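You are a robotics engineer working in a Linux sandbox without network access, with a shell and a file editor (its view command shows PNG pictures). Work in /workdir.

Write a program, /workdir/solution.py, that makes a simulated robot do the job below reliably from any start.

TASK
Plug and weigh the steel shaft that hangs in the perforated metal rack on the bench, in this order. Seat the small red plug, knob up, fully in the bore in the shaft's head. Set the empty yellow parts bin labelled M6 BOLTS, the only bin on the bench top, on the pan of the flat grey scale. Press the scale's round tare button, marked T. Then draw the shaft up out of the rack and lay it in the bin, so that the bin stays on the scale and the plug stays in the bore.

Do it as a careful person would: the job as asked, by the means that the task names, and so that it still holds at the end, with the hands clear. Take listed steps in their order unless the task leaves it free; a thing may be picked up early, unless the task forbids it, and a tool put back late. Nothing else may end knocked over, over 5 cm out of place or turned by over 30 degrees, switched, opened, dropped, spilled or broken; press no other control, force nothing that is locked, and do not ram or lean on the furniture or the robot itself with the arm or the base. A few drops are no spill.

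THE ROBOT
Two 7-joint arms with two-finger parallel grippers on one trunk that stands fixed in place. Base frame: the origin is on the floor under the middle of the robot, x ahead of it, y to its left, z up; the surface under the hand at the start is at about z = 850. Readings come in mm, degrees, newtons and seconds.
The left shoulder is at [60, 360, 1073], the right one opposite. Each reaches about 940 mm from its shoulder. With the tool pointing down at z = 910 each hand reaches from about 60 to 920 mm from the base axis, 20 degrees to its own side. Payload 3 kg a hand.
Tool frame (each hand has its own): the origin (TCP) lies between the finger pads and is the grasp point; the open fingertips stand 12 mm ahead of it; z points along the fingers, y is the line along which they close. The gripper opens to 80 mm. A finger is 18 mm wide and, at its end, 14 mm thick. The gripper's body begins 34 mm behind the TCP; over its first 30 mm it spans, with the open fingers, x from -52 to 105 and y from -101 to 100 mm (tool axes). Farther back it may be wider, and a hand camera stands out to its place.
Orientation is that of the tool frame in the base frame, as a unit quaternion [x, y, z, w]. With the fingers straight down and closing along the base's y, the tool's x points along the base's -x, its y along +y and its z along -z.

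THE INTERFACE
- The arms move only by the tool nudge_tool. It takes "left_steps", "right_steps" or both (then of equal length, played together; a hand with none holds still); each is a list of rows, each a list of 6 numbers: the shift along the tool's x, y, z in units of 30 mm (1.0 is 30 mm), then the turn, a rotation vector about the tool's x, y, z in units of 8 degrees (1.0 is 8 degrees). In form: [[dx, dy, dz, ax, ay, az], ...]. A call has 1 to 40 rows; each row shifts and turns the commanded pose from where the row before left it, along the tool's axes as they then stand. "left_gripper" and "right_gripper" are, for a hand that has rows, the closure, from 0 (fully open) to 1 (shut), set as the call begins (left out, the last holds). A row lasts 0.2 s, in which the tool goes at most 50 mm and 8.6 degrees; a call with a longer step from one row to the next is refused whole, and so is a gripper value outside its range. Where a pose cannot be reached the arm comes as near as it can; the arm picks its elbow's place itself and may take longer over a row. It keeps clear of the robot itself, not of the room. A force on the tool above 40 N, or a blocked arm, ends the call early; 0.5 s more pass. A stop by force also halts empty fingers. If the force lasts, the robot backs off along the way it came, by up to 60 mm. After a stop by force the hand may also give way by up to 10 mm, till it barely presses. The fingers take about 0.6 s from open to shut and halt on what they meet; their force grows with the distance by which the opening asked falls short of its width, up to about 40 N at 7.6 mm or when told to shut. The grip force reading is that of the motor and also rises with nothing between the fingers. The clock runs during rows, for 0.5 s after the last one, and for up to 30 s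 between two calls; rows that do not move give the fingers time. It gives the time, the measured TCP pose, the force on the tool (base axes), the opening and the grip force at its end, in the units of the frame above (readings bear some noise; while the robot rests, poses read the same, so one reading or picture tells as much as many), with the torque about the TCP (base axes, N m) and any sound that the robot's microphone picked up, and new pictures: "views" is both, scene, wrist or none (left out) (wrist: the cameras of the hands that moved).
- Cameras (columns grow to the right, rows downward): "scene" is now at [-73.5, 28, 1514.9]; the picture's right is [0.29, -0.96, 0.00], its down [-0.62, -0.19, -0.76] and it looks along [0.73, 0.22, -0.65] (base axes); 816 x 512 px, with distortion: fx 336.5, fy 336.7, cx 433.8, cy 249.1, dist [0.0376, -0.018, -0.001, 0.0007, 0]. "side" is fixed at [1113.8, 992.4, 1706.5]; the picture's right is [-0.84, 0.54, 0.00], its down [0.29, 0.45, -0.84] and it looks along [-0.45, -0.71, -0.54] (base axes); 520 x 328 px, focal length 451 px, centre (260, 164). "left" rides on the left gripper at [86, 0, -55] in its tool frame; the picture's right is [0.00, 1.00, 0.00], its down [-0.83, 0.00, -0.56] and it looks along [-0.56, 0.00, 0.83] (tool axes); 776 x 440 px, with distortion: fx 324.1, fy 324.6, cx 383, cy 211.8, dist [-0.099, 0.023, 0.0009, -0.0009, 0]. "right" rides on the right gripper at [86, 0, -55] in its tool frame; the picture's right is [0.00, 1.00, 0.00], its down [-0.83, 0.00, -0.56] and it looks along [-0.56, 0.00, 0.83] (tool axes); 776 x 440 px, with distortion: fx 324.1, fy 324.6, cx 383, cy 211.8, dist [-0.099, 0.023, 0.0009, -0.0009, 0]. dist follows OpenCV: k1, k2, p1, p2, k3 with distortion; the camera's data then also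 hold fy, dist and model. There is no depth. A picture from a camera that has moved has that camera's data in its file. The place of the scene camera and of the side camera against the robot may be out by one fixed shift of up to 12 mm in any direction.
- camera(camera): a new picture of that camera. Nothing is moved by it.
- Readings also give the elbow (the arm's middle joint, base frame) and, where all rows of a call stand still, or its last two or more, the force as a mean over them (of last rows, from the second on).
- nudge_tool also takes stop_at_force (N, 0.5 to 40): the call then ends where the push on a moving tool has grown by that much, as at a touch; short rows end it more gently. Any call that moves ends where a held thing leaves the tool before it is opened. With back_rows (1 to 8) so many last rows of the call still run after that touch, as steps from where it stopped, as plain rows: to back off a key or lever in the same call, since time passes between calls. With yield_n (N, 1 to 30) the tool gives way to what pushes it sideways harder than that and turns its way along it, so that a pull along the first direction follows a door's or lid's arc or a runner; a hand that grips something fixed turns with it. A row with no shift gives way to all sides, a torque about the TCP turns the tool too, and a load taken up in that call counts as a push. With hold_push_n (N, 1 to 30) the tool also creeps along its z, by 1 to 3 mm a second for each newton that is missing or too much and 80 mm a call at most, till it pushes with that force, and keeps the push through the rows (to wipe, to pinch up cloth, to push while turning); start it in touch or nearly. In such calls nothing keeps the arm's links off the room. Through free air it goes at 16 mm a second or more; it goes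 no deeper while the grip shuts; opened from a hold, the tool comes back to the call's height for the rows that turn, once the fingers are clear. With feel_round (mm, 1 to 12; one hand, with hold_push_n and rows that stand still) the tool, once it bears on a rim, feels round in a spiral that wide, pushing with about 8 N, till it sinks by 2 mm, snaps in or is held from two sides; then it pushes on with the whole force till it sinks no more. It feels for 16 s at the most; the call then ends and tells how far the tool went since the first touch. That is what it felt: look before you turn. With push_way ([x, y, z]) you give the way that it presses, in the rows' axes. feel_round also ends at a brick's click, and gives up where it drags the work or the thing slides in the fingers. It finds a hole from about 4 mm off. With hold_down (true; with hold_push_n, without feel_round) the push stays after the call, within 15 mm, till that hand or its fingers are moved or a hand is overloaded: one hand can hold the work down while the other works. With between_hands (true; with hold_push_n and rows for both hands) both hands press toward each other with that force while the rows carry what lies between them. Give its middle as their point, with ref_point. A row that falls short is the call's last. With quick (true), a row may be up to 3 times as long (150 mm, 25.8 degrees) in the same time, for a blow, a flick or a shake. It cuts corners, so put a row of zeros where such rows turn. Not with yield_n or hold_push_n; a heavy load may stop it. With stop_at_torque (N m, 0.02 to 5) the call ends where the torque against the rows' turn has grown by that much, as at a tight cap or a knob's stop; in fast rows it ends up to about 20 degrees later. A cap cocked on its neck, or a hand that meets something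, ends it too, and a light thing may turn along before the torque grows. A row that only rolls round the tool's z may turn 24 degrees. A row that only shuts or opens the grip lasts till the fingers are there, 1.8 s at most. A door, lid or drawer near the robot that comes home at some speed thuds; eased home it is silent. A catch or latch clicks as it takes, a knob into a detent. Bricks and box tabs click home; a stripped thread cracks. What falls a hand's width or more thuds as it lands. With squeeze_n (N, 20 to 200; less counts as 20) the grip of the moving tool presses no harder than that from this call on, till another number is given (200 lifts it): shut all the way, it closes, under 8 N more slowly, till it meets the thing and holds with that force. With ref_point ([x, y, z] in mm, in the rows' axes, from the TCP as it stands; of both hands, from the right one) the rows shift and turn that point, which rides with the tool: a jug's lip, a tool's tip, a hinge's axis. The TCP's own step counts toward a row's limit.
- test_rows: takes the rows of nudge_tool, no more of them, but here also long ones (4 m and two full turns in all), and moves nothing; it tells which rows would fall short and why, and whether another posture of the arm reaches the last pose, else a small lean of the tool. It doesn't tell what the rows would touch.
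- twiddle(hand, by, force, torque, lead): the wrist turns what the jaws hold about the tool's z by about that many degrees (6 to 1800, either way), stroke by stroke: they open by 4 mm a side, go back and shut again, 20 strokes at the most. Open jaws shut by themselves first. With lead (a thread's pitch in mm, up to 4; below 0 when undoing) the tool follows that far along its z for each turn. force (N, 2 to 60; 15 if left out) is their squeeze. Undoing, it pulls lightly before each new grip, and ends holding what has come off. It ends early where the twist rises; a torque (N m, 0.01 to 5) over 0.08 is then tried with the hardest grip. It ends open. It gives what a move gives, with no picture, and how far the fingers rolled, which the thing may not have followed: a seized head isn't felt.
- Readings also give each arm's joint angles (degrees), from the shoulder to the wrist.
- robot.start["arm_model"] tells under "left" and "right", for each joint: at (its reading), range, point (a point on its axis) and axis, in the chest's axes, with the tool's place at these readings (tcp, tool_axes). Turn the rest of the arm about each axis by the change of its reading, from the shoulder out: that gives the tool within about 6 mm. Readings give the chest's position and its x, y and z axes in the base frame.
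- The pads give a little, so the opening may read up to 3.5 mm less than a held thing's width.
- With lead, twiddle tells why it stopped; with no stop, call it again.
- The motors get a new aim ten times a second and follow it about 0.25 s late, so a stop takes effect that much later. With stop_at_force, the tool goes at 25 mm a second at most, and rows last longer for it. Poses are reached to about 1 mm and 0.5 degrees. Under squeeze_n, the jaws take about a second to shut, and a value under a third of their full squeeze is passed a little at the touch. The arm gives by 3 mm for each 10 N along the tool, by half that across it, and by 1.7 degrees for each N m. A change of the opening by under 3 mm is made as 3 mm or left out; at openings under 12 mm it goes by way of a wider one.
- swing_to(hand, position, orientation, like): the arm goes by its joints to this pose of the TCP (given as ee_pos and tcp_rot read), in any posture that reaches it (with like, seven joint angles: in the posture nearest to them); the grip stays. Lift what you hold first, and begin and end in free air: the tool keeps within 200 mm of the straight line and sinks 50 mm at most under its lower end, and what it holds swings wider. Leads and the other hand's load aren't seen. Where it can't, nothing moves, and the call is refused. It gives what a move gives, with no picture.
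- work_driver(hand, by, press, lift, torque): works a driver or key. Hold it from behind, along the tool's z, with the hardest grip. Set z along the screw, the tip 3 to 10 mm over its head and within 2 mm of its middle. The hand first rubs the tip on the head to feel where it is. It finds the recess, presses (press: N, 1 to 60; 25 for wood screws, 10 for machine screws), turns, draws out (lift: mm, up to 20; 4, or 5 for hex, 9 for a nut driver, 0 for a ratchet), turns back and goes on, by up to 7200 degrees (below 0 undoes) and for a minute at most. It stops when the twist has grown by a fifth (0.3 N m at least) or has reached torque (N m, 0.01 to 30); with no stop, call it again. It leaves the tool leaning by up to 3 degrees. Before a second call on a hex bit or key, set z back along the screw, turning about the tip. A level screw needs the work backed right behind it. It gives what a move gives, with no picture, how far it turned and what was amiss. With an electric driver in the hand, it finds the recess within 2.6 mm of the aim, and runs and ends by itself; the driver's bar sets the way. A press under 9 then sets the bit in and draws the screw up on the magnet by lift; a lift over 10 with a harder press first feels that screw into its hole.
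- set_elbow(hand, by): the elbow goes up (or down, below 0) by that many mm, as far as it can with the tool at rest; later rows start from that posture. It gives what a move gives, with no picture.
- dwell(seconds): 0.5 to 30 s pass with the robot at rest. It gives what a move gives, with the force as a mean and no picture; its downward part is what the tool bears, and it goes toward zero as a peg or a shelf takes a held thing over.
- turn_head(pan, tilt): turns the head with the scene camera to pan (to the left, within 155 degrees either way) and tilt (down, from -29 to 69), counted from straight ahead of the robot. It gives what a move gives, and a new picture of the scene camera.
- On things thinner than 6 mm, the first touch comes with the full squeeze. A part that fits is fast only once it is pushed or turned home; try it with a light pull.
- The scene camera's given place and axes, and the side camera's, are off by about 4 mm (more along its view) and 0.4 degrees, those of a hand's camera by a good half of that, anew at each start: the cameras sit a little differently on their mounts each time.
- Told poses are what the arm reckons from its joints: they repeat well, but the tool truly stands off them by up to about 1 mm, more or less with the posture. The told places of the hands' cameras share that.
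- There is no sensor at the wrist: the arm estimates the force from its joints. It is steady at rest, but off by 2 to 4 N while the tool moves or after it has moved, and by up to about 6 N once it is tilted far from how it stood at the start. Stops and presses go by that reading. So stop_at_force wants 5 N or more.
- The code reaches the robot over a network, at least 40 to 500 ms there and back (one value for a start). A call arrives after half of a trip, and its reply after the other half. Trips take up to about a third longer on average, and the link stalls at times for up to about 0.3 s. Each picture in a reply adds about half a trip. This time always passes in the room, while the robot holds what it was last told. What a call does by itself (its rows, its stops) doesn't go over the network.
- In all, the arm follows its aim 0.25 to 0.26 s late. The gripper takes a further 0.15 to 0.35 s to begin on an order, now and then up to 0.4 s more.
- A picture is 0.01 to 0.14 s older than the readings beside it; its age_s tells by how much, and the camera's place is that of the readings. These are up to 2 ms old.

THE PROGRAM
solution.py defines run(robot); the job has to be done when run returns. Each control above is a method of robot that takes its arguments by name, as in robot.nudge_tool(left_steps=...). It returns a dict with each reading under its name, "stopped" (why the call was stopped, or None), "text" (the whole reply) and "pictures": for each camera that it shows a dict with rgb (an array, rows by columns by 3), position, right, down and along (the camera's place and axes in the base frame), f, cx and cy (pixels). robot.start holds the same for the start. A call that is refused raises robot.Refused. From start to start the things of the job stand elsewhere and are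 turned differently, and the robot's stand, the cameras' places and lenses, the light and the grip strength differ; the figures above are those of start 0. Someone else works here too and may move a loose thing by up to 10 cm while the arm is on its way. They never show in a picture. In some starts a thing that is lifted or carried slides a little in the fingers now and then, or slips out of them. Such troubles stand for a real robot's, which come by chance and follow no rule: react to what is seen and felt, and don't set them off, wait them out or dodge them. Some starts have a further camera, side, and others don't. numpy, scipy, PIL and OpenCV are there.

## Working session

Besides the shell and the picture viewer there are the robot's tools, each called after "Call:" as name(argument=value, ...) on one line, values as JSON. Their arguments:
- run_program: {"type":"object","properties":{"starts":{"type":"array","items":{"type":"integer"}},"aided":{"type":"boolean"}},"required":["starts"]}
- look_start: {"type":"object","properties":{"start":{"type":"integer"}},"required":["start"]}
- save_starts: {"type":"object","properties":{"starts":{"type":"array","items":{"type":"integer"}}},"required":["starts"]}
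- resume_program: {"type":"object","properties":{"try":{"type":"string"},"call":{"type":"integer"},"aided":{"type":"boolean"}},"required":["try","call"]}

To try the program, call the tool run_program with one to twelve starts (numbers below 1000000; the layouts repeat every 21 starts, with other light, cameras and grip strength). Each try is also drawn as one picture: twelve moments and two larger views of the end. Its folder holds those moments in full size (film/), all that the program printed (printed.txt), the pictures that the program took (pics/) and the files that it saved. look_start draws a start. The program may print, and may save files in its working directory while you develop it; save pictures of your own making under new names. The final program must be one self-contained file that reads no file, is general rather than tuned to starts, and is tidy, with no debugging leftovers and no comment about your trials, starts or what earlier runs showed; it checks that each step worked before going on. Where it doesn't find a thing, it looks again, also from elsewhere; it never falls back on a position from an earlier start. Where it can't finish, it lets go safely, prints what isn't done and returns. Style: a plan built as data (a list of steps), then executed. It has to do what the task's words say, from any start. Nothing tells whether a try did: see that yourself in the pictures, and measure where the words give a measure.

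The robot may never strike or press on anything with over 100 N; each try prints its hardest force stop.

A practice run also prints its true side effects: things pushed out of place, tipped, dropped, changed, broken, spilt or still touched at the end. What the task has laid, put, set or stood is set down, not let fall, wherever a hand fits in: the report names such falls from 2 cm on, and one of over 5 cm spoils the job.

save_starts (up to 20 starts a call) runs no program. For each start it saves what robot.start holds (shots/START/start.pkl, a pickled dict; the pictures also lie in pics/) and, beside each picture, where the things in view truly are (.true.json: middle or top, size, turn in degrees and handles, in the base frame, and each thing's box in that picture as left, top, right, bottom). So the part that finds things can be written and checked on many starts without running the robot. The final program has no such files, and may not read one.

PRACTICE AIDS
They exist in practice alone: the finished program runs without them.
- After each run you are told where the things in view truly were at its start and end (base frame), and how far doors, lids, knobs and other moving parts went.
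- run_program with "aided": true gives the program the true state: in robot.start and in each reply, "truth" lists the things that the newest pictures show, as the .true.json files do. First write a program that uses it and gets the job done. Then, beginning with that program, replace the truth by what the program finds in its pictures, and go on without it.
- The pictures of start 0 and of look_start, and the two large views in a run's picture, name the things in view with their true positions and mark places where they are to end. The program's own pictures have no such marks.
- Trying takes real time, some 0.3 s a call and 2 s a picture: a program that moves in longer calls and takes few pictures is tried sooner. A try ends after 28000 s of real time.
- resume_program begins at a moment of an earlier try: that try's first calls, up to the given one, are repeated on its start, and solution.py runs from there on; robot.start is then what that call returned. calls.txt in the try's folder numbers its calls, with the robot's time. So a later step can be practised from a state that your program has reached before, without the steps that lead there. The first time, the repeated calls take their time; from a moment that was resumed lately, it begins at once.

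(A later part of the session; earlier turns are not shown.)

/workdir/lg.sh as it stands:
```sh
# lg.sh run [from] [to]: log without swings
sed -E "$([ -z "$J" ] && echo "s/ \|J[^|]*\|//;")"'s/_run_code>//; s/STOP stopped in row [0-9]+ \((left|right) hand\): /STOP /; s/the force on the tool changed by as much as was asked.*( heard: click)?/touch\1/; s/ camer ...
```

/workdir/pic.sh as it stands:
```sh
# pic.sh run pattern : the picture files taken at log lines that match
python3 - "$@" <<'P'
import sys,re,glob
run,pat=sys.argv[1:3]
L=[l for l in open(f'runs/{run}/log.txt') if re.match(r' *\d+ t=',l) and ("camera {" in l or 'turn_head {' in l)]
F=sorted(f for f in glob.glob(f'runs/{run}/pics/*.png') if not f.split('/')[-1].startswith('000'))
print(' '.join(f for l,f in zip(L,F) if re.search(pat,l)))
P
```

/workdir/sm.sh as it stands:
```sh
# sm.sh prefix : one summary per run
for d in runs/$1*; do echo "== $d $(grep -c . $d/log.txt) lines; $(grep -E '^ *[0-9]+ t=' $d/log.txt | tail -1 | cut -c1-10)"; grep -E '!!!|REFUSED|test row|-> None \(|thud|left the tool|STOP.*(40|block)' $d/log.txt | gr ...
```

```bash
cd /workdir && sh sm.sh 022; cat dev/*.py | head -120
```

```text
== runs/022_start1 240 lines; 158 t=316 
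 51 t=95 place_bin>carry>move r [ 345.6 -205. 955.2] g0.0 STOP stopped in row 5 (right hand): the held thing left the tool; the commanded pose is now the measured one
!!! set the bin on the scale: the bin is not in the hand
!!! set the bin on the scale: the bin is not where it was
 88 t=175 place_bin>carry>move r [ 345.8 -218.8 955.1] g0.0 STOP stopped in row 4 (right hand): the held thing left the tool; the commanded pose is now the measured one
!!! set the bin on the scale: the bin is not in the hand
!!! set the bin on the scale: the bin is not where it was
== runs/022_start5 135 lines;  98 t=170 
== runs/022_start6 129 lines;  92 t=171 
== runs/022_start7 203 lines; 138 t=247 
 88 t=157 place_bin>carry>move l [655.5 108.4 954.9] g0.0 STOP stopped in row 5 (left hand): the held thing left the tool; the commanded pose is now the measured one
!!! set the bin on the scale: the bin is not in the hand
== runs/022_start9 141 lines; 103 t=192 
import math
import numpy as np
import cv2
from scipy.spatial.transform import Rotation as Rot

DOWN = np.array([[-1.,0,0],[0,1,0],[0,0,-1]])
def rot(axis, deg):
    a=np.asarray(axis,float); return Rot.from_rotvec(a/np.linalg.norm(a)*math.radians(deg)).as_matrix()
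X,Y,Z=np.eye(3)
CAM_AT=np.array([86.,0,-55]); CAM_ALONG=np.array([-0.561,0,0.828])
class B:
    def __init__(s, robot):
        s.r=robot; s.last=robot.start; s.truth={}
        s.take(robot.start)
    def take(s,r):
        s.last={**s.last,**r}
        for t in (r.get('truth') or []):
            if isinstance(t,dict): s.truth[t['name']]=t
        return r
    def pose(s,h):
        return np.array(s.last[h+'_ee_pos'],float), Rot.from_quat(s.last[h+'_tcp_rot']).as_matrix()
    def rows(s,p0,R0,way,step=45,turn=8):
        out=[]
        for p1,R1 in way:
            p1=np.asarray(p1,float)
            w=Rot.from_matrix(R0.T@R1).as_rotvec()
            n=max(1,math.ceil(np.linalg.norm(p1-p0)/step),math.ceil(math.degrees(np.linalg.norm(w))/turn))
            for i in range(n):
                Ri=R0@Rot.from_rotvec(w*i/n).as_matrix()
                out.append([*(Ri.T@(p1-p0)/n/30),*(np.degrees(w)/n/8)])
            p0,R0=p1,R1
        return [[float(v) for v in r] for r in out]
    def go(s,h,*way,step=45,turn=8,grip=None,show=True,**kw):
        p,R=s.pose(h)
        rows=s.rows(p,R,way,step,turn)
        while rows:
            a={h+'_steps':rows[:40]}; rows=rows[40:]
            if grip is not None: a[h+'_gripper']=grip
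            k=dict(kw)
            if rows: k.pop('views',None)
            r=s.take(s.r.nudge_tool(**a,**k))
            if r['stopped']: break
        p,R=s.pose(h)
        if show: print(h,'t=%.1f'%r['clock'],'at',p,'err',np.round(p-way[-1][0],1),'ang %.1f'%math.degrees(Rot.from_matrix(R.T@way[-1][1]).magnitude()),'F',r[h+'_force'],'M',r[h+'_moment'],'gap',r[h+'_finger_gap'],'gf',r[h+'_grasp_force'],'J',r[h+'_joint angles'],'stop',r['stopped'])
        return r
    def hold(s,h,n=4,grip=None,**kw):
        a={h+'_steps':[[0]*6]*n}
        if grip is not None: a[h+'_gripper']=grip
        r=s.take(s.r.nudge_tool(**a,**kw))
        print(h,'hold t=%.1f'%r['clock'],'at',r[h+'_ee_pos'],'F',r[h+'_force'],'M',r[h+'_moment'],'gap',r[h+'_finger_gap'],'gf',r[h+'_grasp_force'],'stop',r['stopped'])
        return r
    def view(s,h,target,R,dist,**kw):
        p=np.asarray(target,float)-R@(CAM_AT+CAM_ALONG*dist)
        return s.go(h,(p,R),views='wrist',**kw)
def tool(az,tilt,spin=0):
    return rot(Z,az)@rot(Y,-tilt)@DOWN@rot(Z,spin)
SH={'left':np.array([60,360,1073.]),'right':np.array([60,-360,1073.])}
def azim(h,p):
    d=np.asarray(p)-SH[h]; return math.degrees(math.atan2(d[1],d[0]))
def T(b,*ns):
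    for n in ns:
        n={'plug':'red bore plug','shaft':'steel shaft','bin':'yellow parts bin','scale':'kitchen scale'}.get(n,n)
        t=b.truth[n]; print('     TRUE',n,t.get('centre'),t.get('yaw'),t.get('tilt'),t.get('foot_top_z'),t.get('now',''))
def run(robot):
    b=B(robot)
    print(type(robot.start['truth']), robot.start['truth'])
    plug=np.array([637,-281,867.]); sh=np.array([800,182,1038.]); binc=np.array([603,329,893.]); sc=np.array([605,-30,868.])
    r=b.view('right',plug,DOWN,140); print(r['text']); print({k:type(v) for k,v in r.items()})
    b.view('right',plug,rot(Y,20)@DOWN,130)
    b.view('right',plug,rot(Y,34)@DOWN,140)
    b.view('right',plug+[0,0,10],rot(Y,-10)@DOWN,150)
    b.go('right',(np.array([560,-200,1050.]),DOWN))
    b.view('right',sc,rot(Y,34)@DOWN,260)
    b.view('right',[519,-85,869],rot(Y,10)@DOWN,150)
    b.go('right',(np.array([560,-300,1150.]),DOWN))
    b.view('left',binc,rot(Y,34)@DOWN,300)
    b.view('left',binc,DOWN,300)
    b.go('left',(np.array([700,250,1150.]),DOWN))
    b.view('left',sh,DOWN,140)
    b.view('left',sh,rot(Y,34)@DOWN,150)
    b.go('left',(np.array([700,182,1150.]),DOWN))
    b.view('left',sh-[0,0,60],rot(Y,-35)@DOWN,220)
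    r=robot.turn_head(pan=10,tilt=35); print(r['text'])
    r=robot.camera(camera='side'); print(r['text'], r.keys())
    r=robot.test_rows(left_steps=[[0,0,30,0,0,0]]); print(r)
def run(robot):
    b=B(robot)
    plug=np.array([637,-281,850.]); sh=np.array([800,182,1038.])
    b.go('left',([450,130,1100.],DOWN))
    R=tool(90,56)
    b.go('right',([500,-200,1150.],tool(60,30)))
    b.view('right',[430,130,1160],R,330)
    b.go('left',([450,130,1100.],tool(90,0)),views='wrist'); robot.camera(camera='right')
    b.go('left',([450,130,1100.],DOWN),grip=1,views='wrist'); robot.camera(camera='right')
    b.go('right',([500,-200,1150.],tool(60,30)),([400,-520,1200.],DOWN))
    h='left'
    R=tool(azim(h,plug),28)
    g=plug+[0,0,34.5]
    b.go(h,(g+[0,0,70]-R[:,2]*20,R),grip=0.5,views='wrist')
    b.go(h,(g+[0,0,25],R),step=20,views='wrist')
    b.go(h,(g,R),step=10,stop_at_force=8,views='wrist')
    b.hold(h,6,grip=1,views='wrist')
    b.go(h,(g+[0,0,40],R),step=15,views='wrist')
    R=tool(azim(h,sh),28)
    t=sh+[0,0,34.5]
    b.go(h,([600,-100,1110],R),(t+[-30,0,30],R),step=30,views='wrist')
    b.go(h,(t+[0,0,15],R),step=15,views='wrist')
    print(b.truth['red bore plug'],b.truth['steel shaft'])
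    for i in range(6):
        p,_=b.pose(h)
        r=b.go(h,([t[0],t[1],max(p[2]-10,t[2]-25)],R),step=3,stop_at_force=8,views='wrist')
        print(b.truth['red bore plug'],b.truth['steel shaft'])
        if r['stopped']: print(r['text']); break
    r=b.hold(h,12,hold_push_n=25,push_way=list(R.T@[0,0,-1]),views='wrist'); print(r['text'])
    print(b.truth['red bore plug'],b.truth['steel shaft'])
    b.hold(h,5,grip=0.5,views='wrist')
    b.go(h,(t+[-20,0,40],R),step=15,views='wrist')
    print(b.truth['red bore plug'],b.truth['steel shaft'])
def run(robot):
    b=B(robot)
```

```bash
cd /workdir && sh lg.sh 022_start1 35 125; cat dev/logger.py; ls runs/022_start1
```

```text
 35 t=59 close_up>inspect>picture 'right'}
      find_scale -> [ 372.4 -581.   868. ] yaw 0.6 (0.7s)
      text_width -> 29.0 (0.0s)
 41 t=72 close_up>inspect>picture 'left'}
        share 0.81/0.65
      find_bin -> [ 348.5 -124.9  850. ] yaw -161.7 (0.1s)
      choose(114) -> ('right', 7, 'azimuth=29 spin=180 early=1') (0.8s)
      choose(120) -> ('right', 8, 'azimuth=-76 spin=180 early=1') (0.8s)
      choose(48) -> None (0.6s)
      choose(384) -> ('right', 11, 'wall=1 spin=180 tilt=15 goal=91/0@[ 382.4 -580.9  868. ] sweep=-108 under_way=0 higher=0') (2.1s)
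 45 t=86 place_bin>begin>can_follow test ok
 46 t=88 place_bin>move r [ 376.2 -193.1  976.7] F[ 0.2  1.3 -0.7] g60.3
 47 t=88 place_bin>picture 'right'}
        share 0.90/0.55
      refit_bin -> [ 346.9 -126.   850. ] yaw -161.6 (0.0s)
 48 t=89 place_bin>move r [ 376.1 -193.1  955.5] F[ 0.7  0.8 -1.4] g60.3
 49 t=91 place_bin>feel r [ 376.7 -192.8  920.5] F[ 1.3  0.2 -0.8] g60.3
 50 t=94 place_bin>grip r [ 376.7 -192.8  920.5] F[ 1.6  0.8 -0.1] g2.9
 51 t=95 place_bin>carry>move r [ 345.6 -205.   955.2] F[ 1.1  0.3 -0.9] g0.0 STOP the held thing left the tool; the commanded pose is now the measured one
!!! set the bin on the scale: the bin is not in the hand
 52 t=97 make_safe>rise r [ 345.9 -205.  1085.1] F[ 0.1  1.7 -1.6] g0.0
 54 t=100 close_up>inspect>picture 'right'}
      find_scale -> [ 372.4 -581.   868. ] yaw 0.6 (0.6s)
      text_width -> 28.5 (0.0s)
 59 t=110 close_up>inspect>picture 'left'}
        share 0.82/0.65
      find_bin -> [ 343.5 -125.1  850. ] yaw -163.7 (0.1s)
      choose(114) -> ('right', 7, 'azimuth=29 spin=180 early=1') (0.8s)
      choose(120) -> ('right', 8, 'azimuth=-76 spin=180 early=1') (0.8s)
      choose(48) -> None (0.7s)
      choose(384) -> ('right', 5, 'wall=-1 spin=180 tilt=15 goal=-89/0@[ 382.4 -580.9  868. ] sweep=74 under_way=0 higher=0') (2.3s)
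 66 t=131 place_bin>begin>can_follow test ok
 67 t=132 place_bin>move r [328.  -53.6 976.1] F[-0.5 -0.1 -0.6] g60.5
 68 t=132 place_bin>picture 'right'}
        share 0.85/0.55
      refit_bin -> [ 360.6 -119.9  850. ] yaw -163.5 (0.0s)
!!! set the bin on the scale: the bin is not where it was
 69 t=135 make_safe>rise r [ 327.9  -53.5 1098.7] F[ 0.   0.8 -1.6] g60.5
 73 t=141 close_up>inspect>picture 'right'}
      find_scale -> [ 371.3 -578.2  868. ] yaw 1.7 (0.7s)
      text_width -> 29.0 (0.0s)
 78 t=151 close_up>inspect>picture 'left'}
        share 0.80/0.65
      find_bin -> [ 343.4 -124.9  850. ] yaw -163.7 (0.1s)
      choose(114) -> ('right', 6, 'azimuth=29 spin=180 early=1') (0.9s)
      choose(120) -> ('right', 7, 'azimuth=-76 spin=180 early=1') (0.9s)
      choose(48) -> None (0.8s)
      choose(384) -> ('right', 4, 'wall=1 spin=180 tilt=15 goal=92/0@[ 381.3 -577.9  868. ] sweep=-105 under_way=0 higher=0') (2.3s)
 82 t=165 place_bin>begin>can_follow test ok
 83 t=167 place_bin>move r [ 369.6 -193.5  976.7] F[-0.8  1.  -1.7] g60.5
 84 t=167 place_bin>picture 'right'}
        share 0.88/0.55
      refit_bin -> [ 341.8 -125.9  850. ] yaw -163.5 (0.0s)
 85 t=168 place_bin>move r [ 368.1 -194.   956.1] F[-0.5  1.5 -2.4] g60.5
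 86 t=170 place_bin>feel r [ 368.8 -194.   920.8] F[ 1.1  0.7 -1.4] g60.5
 87 t=173 place_bin>grip r [ 368.8 -193.9  921. ] F[ 0.6 -0.7 -0.7] g2.9
 88 t=175 place_bin>carry>move r [ 345.8 -218.8  955.1] F[ 0.8  1.8 -1.4] g0.0 STOP the held thing left the tool; the commanded pose is now the measured one
!!! set the bin on the scale: the bin is not in the hand
 89 t=176 make_safe>rise r [ 345.1 -219.3 1085. ] F[ 1.6 -1.  -1.9] g0.0
 91 t=179 close_up>inspect>picture 'right'}
      find_scale -> [ 371.4 -579.2  868. ] yaw 1.7 (0.6s)
      text_width -> 29.0 (0.0s)
 96 t=189 close_up>inspect>picture 'left'}
        share 0.79/0.65
      find_bin -> [ 342.9 -126.6  850. ] yaw -164.2 (0.1s)
      choose(114) -> ('right', 6, 'azimuth=29 spin=180 early=1') (0.8s)
      choose(120) -> ('right', 7, 'azimuth=-76 spin=180 early=1') (0.8s)
      choose(48) -> None (0.7s)
      choose(384) -> ('right', 3, 'wall=-1 spin=180 tilt=0 goal=-88/0@[ 381.4 -578.9  868. ] sweep=76 under_way=-16 higher=35') (2.2s)
101 t=204 place_bin>begin>can_follow test ok
102 t=205 place_bin>move r [327.6 -55.2 976.9] F[-2.2  0.9 -1. ] g60.2
103 t=205 place_bin>picture 'right'}
        share 0.84/0.55
      refit_bin -> [ 369.2 -118.9  850. ] yaw -163.8 (0.0s)
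!!! set the bin on the scale: the bin is not where it was
104 t=208 make_safe>rise r [ 327.2  -55.7 1097.4] F[ 0.4  0.2 -2.1] g60.2
106 t=212 close_up>inspect>picture 'right'}
      find_scale -> [ 371.4 -579.2  868. ] yaw 1.7 (0.7s)
      text_width -> 29.0 (0.0s)
111 t=222 close_up>inspect>picture 'left'}
        share 0.79/0.65
      find_bin -> [ 342.9 -126.6  850. ] yaw -164.2 (0.1s)
      choose(114) -> ('right', 6, 'azimuth=29 spin=180 early=1') (0.8s)
      choose(120) -> ('right', 7, 'azimuth=-76 spin=180 early=1') (0.8s)
      choose(48) -> None (0.7s)
      choose(384) -> ('right', 2, 'wall=1 spin=180 tilt=0 goal=92/0@[ 381.4 -578.9  868. ] sweep=-104 under_way=0 higher=35') (2.1s)
115 t=235 place_bin>begin>can_follow test ok
116 t=237 place_bin>move r [ 367.6 -195.3  976.2] F[-1.4 -0.6  0. ] g60.2
117 t=237 place_bin>picture 'right'}
        share 0.83/0.55
      refit_bin -> [ 348.6 -125.5  850. ] yaw -163.9 (0.0s)
118 t=238 place_bin>move r [ 367.7 -195.2  956.2] F[0.9 0.  1.4] g60.2
119 t=241 place_bin>feel r [ 368.1 -196.6  920.9] F[-0.3 -0.7 -1.5] g60.2
120 t=243 place_bin>grip r [ 368.1 -196.4  920.9] F[ 0.4  0.6 -0.3] g2.9
121 t=251 place_bin>carry>move r [ 307.  -586.2  955.2] F[-1.5  0.1 -2.2] g2.9
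122 t=253 place_bin>feel r [ 308.1 -586.6  939. ] F[ 0.  -1.6 -2.3] g2.9 STOP touch
123 t=255 place_bin>release>grip r [ 308.7 -586.6  938.8] F[-1.  -0.7 -0.2] g35.8
124 t=257 place_bin>rise r [ 308.3 -586.4  983.7] F[-0.6 -1.5  0. ] g35.8
125 t=258 place_bin>move r [ 308.6 -585.2 1068.7] F[-0.1 -0.3 -3.1] g35.8


# ---- dev logger
import sys, time, traceback
np.set_printoptions(precision=1, suppress=True, linewidth=220)
_LOG = open("log.txt", "w")
_T = {}
_N = [0]
def _log(*a):
    print(*a, file=_LOG, flush=True)
def _p(p):
    if p is None: return "None"
    return f"{p.at} yaw {p.yaw:.1f}" + ("" if p.lean < 0.3 else f" lean {p.lean:.1f}")
_NAMES = {'red bore plug': 'plug', 'steel shaft': 'shaft', 'yellow parts bin': 'bin', 'kitchen scale pan': 'pan'}
def _truth(r):
    for t in r.get("truth") or []:
        n = _NAMES.get(t.get("name"))
        if n:
            v = (np.round(t.get("centre", t.get("top")), 1).tolist(), t.get("yaw"), t.get("tilt"))
            old = _T.get(n)
            if old is None or length(np.array(old[0]) - v[0]) > 0.9 or abs((old[1] or 0) - (v[1] or 0)) > 1:
                _log("          TRUE", n, *v)
                _T[n] = v
_call = Body.call
def _logged(self, control, **a):
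    if not _N[0]: _truth(self.robot.start)
    _N[0] += 1
    try:
        r = _call(self, control, **a)
    except Setback as e:
        _log("  REFUSED", control, e); raise
    who = [f.name for f in traceback.extract_stack()[:-1] if f.name not in ("call", "nudge", "follow", "run", "perform", "<module>", "wrapped", "_logged", "<lambda>")][-3:]
    h = a.get("hand") or next((k[:-6] for k in a if k.endswith("_steps")), None)
    s = f"{_N[0]:3d} t={self.readings.get('clock', 0):.0f} {'>'.join(who)}"
    if control == "test_rows":
        s += " test " + str(r.get(h + " hand would fall short", "ok"))[:230]
    elif h:
        p = self.pose(h)
        s += f" {h[0]} {p.at} F{np.array(r[h + '_force'])} g{r[h + '_finger_gap']}"
        if control == "swing_to": s += f" dJ{abs(self.joints(h) - a["like"]).max():.0f}"
        else: s += " |J" + ",".join(f"{v:.0f}" for v in self.joints(h)) + "|"
        if r["stopped"]: s += " STOP " + r["stopped"][:110]
        i = r["text"].find("heard")
        if i >= 0: s += " " + r["text"][i:i + 60].split("\n")[0]
    else:
        s += f" {control} {a}"
    _log(s); _truth(r)
    return r
Body.call = _logged
def _wrap(name):
    f = globals()[name]
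    def wrapped(*a, **k):
        t = time.process_time(); r = f(*a, **k)
        _log(f"      {name} -> {_p(r) if isinstance(r, Pose) else r} ({time.process_time() - t:.1f}s)")
        return r
    globals()[name] = wrapped
for _n in [n for n in list(globals()) if n.startswith(("find_", "refit_")) or n == "text_width"]:
    _wrap(_n)
_best = best_pose
def best_pose(fits, least):
    if fits: _log(f"        share {max(f.share for f in fits):.2f}/{least}")
    return _best(fits, least)
_choose = Body.choose
def _chosen(self, options, *a, **k):
    t = time.process_time(); r = _choose(self, options, *a, **k)
    if r is None or r.choice is not None:
        _log(f"      choose({len(options)}) ->", r and (r.hand, round(r.score), " ".join(f"{k}={v:.0f}" if isinstance(v, (float, int)) else f"{k}={v.yaw:.0f}/{v.lean:.0f}@{v.at}" if isinstance(v, Pose) else f"{k}={v}" for k, v in r.choice._asdict().items())), f"({time.process_time() - t:.1f}s)")
    return r
Body.choose = _chosen
_print = print
def print(*a, **k):
    _print(*a, **k)
    if "file" not in k: _print("!!!", *a, file=_LOG, flush=True)
calls.txt
film
film.png
log.txt
pics
printed.txt
solution.py
```

```bash
cd /workdir && sh lg.sh 022_start7 70 105; grep -l "left the tool" runs/*/log.txt | while read f; do echo $f; grep -B3 "left the tool" $f | sed -E 's/\|J[^|]*\|//' | cut -c1-150; done | head -120
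```

```text
 70 t=124 place_bin>move l [ 686.6  288.4 1051.4] F[-0.8  0.3  0.6] g36.0
 72 t=127 close_up>inspect>picture 'left'}
        share 0.86/0.65
      find_bin -> [682.2 213.4 850. ] yaw -180.0 (0.1s)
 76 t=137 close_up>inspect>picture 'right'}
      find_scale -> [721.5 -29.  868. ] yaw 0.0 (0.7s)
      text_width -> 28.5 (0.0s)
 80 t=145 close_up>inspect>picture 'left'}
        share 0.91/0.65
      find_bin -> [683.4 214.1 850. ] yaw 180.0 (0.1s)
      choose(120) -> ('left', 12, 'azimuth=18 spin=180 early=0') (0.6s)
      choose(114) -> None (0.5s)
      choose(24) -> ('left', 30, 'wall=1 spin=180 tilt=0 goal=90/0@[731.5 -29.  868. ] sweep=-90 under_way=None higher=0') (0.3s)
 82 t=149 place_bin>begin>can_follow test ok
 83 t=150 place_bin>move l [688.4 141.1 975.4] F[-0.9  0.9  0.3] g60.0
 84 t=150 place_bin>picture 'left'}
        share 0.89/0.55
      refit_bin -> [685.8 214.7 850. ] yaw -179.9 (0.0s)
 85 t=152 place_bin>move l [688.4 140.9 955.9] F[-1.5 -0.8  0.8] g60.0
 86 t=154 place_bin>feel l [688.9 140.7 921.2] F[-0.9  0.5  1.1] g60.0
 87 t=156 place_bin>grip l [688.9 140.7 921.4] F[-1.4  0.9  1.5] g2.9
 88 t=157 place_bin>carry>move l [655.5 108.4 954.9] F[-0.6  1.2 -0.2] g0.0 STOP the held thing left the tool; the commanded pose is now the measured one
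!!! set the bin on the scale: the bin is not in the hand
 89 t=159 make_safe>rise l [ 655.2  108.4 1084.6] F[-1.1  1.3 -0.4] g0.0
 91 t=161 close_up>inspect>picture 'left'}
      find_scale -> [722.5 -26.1 868. ] yaw 1.1 (0.7s)
      text_width -> 28.5 (0.0s)
 93 t=164 close_up>inspect>picture 'left'}
        share 0.92/0.65
      find_bin -> [682.4 210.4 850. ] yaw 179.2 (0.1s)
      choose(120) -> ('left', 12, 'azimuth=3 spin=180 early=0') (0.6s)
      choose(114) -> None (0.5s)
      choose(24) -> ('left', 24, 'wall=1 spin=180 tilt=0 goal=91/0@[732.5 -25.9 868. ] sweep=-88 under_way=None higher=0') (0.3s)
 95 t=168 place_bin>begin>can_follow test ok
 96 t=169 place_bin>move l [686.  136.6 975.4] F[-0.8  0.7 -0.7] g60.3
 97 t=169 place_bin>picture 'left'}
        share 0.89/0.55
      refit_bin -> [684.5 211.3 850. ] yaw 179.3 (0.0s)
 98 t=170 place_bin>move l [686.7 137.6 956.7] F[0.5 0.5 0.9] g60.3
 99 t=173 place_bin>feel l [686.7 136.5 921. ] F[-1.7  1.1  0.2] g60.3
100 t=175 place_bin>grip l [686.8 136.6 920.9] F[-1.9  0.4  0.2] g2.9
101 t=179 place_bin>carry>move l [658.3 -32.3 955.5] F[-0.7  0.6 -2.5] g2.9
102 t=181 place_bin>feel l [658.9 -32.3 938.9] F[-0.8  1.5 -1.9] g2.9 STOP touch
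103 t=183 place_bin>release>grip l [658.9 -32.3 938.9] F[-0.9  1.4 -0.3] g36.0
104 t=184 place_bin>rise l [659.1 -31.8 984.1] F[-0.6  0.8 -1.2] g36.0
105 t=185 place_bin>move l [ 658.9  -32.6 1068.8] F[-0.8  0.4 -0.1] g36.0
runs/014_start0/log.txt
 19 t=40 seat_plug>take_plug>move l [ 635.6 -281.   908. ] F[0.1 0.3 0.5] g44.0
 20 t=42 seat_plug>take_plug>feel l [ 636.2 -282.   886.3] F[-0.4  0.1  1.2] g44.0
 21 t=44 seat_plug>take_plug>grip l [ 636.2 -282.   886.4] F[-0.4  0.3  1.4] g10.5
 22 t=48 seat_plug>carry>move l [ 785.9  176.9 1089.2] F[0.2 1.4 0.4] g0.0 STOP stopped in row 17 (left hand): the held thing left the tool; the comma
runs/022_start1/log.txt
 48 t=89 _run_code>place_bin>move r [ 376.1 -193.1  955.5] F[ 0.7  0.8 -1.4] g60.3 
 49 t=91 _run_code>place_bin>feel r [ 376.7 -192.8  920.5] F[ 1.3  0.2 -0.8] g60.3 
 50 t=94 _run_code>place_bin>grip r [ 376.7 -192.8  920.5] F[ 1.6  0.8 -0.1] g2.9 
 51 t=95 place_bin>carry>move r [ 345.6 -205.   955.2] F[ 1.1  0.3 -0.9] g0.0  STOP stopped in row 5 (right hand): the held thing left the tool; the c
--
 85 t=168 _run_code>place_bin>move r [ 368.1 -194.   956.1] F[-0.5  1.5 -2.4] g60.5 
 86 t=170 _run_code>place_bin>feel r [ 368.8 -194.   920.8] F[ 1.1  0.7 -1.4] g60.5 
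 87 t=173 _run_code>place_bin>grip r [ 368.8 -193.9  921. ] F[ 0.6 -0.7 -0.7] g2.9 
 88 t=175 place_bin>carry>move r [ 345.8 -218.8  955.1] F[ 0.8  1.8 -1.4] g0.0  STOP stopped in row 4 (right hand): the held thing left the tool; the 
runs/022_start7/log.txt
 85 t=152 _run_code>place_bin>move l [688.4 140.9 955.9] F[-1.5 -0.8  0.8] g60.0 
 86 t=154 _run_code>place_bin>feel l [688.9 140.7 921.2] F[-0.9  0.5  1.1] g60.0 
 87 t=156 _run_code>place_bin>grip l [688.9 140.7 921.4] F[-1.4  0.9  1.5] g2.9 
 88 t=157 place_bin>carry>move l [655.5 108.4 954.9] F[-0.6  1.2 -0.2] g0.0  STOP stopped in row 5 (left hand): the held thing left the tool; the comm
```

```bash
cd /workdir && sh pic.sh 022_start1 'place_bin>picture'; cat dv.py | head -50; cat mont.py
```

```text
runs/022_start1/pics/058_right.png runs/022_start1/pics/085_right.png runs/022_start1/pics/104_right.png runs/022_start1/pics/126_right.png runs/022_start1/pics/142_right.png
from tv import *
def draw(P,img,solids,col=(0,255,0),s=1):
    for so in solids:
        px=(P.pixels(so)+0.5)*s-0.5; h=cv2.convexHull(px.astype(np.float32))
        cv2.polylines(img,[np.round(h*16).astype(np.int32)],True,col,1,cv2.LINE_AA,4)
def crop(f,centre,half,s,solids=(),rims=()):
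    P=load(f); img=cv2.resize(cv2.imread(f+'.png'),None,fx=s,fy=s,interpolation=cv2.INTER_CUBIC)
    draw(P,img,solids,s=s)
    for r in rims:
        for p in r: cv2.circle(img,tuple(np.round((p+0.5)*s-0.5).astype(int).tolist()),1,(255,255,0),-1)
    img=cv2.copyMakeBorder(img,*[half*s]*4,cv2.BORDER_CONSTANT); x,y=(np.clip(centre,0,P.size)*s).astype(int)
    return img[y:y+2*half*s,x:x+2*half*s]
import sys, cv2, numpy as np
def mont(files, out, cols, scale=1.0):
    ims=[cv2.imread(f) for f in files]
    h=max(i.shape[0] for i in ims); w=max(i.shape[1] for i in ims)
    rows=(len(ims)+cols-1)//cols
    M=np.zeros((rows*h,cols*w,3),np.uint8)
    for k,(i,f) in enumerate(zip(ims,files)):
        i=i.copy(); cv2.putText(i,f[-40:],(3,12),0,0.45,(0,255,0),1)
        M[k//cols*h:k//cols*h+i.shape[0],k%cols*w:k%cols*w+i.shape[1]]=i
    if scale!=1: M=cv2.resize(M,None,fx=scale,fy=scale,interpolation=cv2.INTER_AREA if scale<1 else cv2.INTER_CUBIC)
    cv2.imwrite(out,M)
if __name__=='__main__':
    mont(sys.argv[4:],sys.argv[1],int(sys.argv[2]),float(sys.argv[3]))
```

```bash
cd /workdir && python3 mont.py v/m.png 2 0.8 runs/022_start1/pics/058_right.png runs/022_start1/pics/085_right.png runs/022_start1/pics/126_right.png runs/022_start1/pics/142_right.png
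```

```text
(no output)
```

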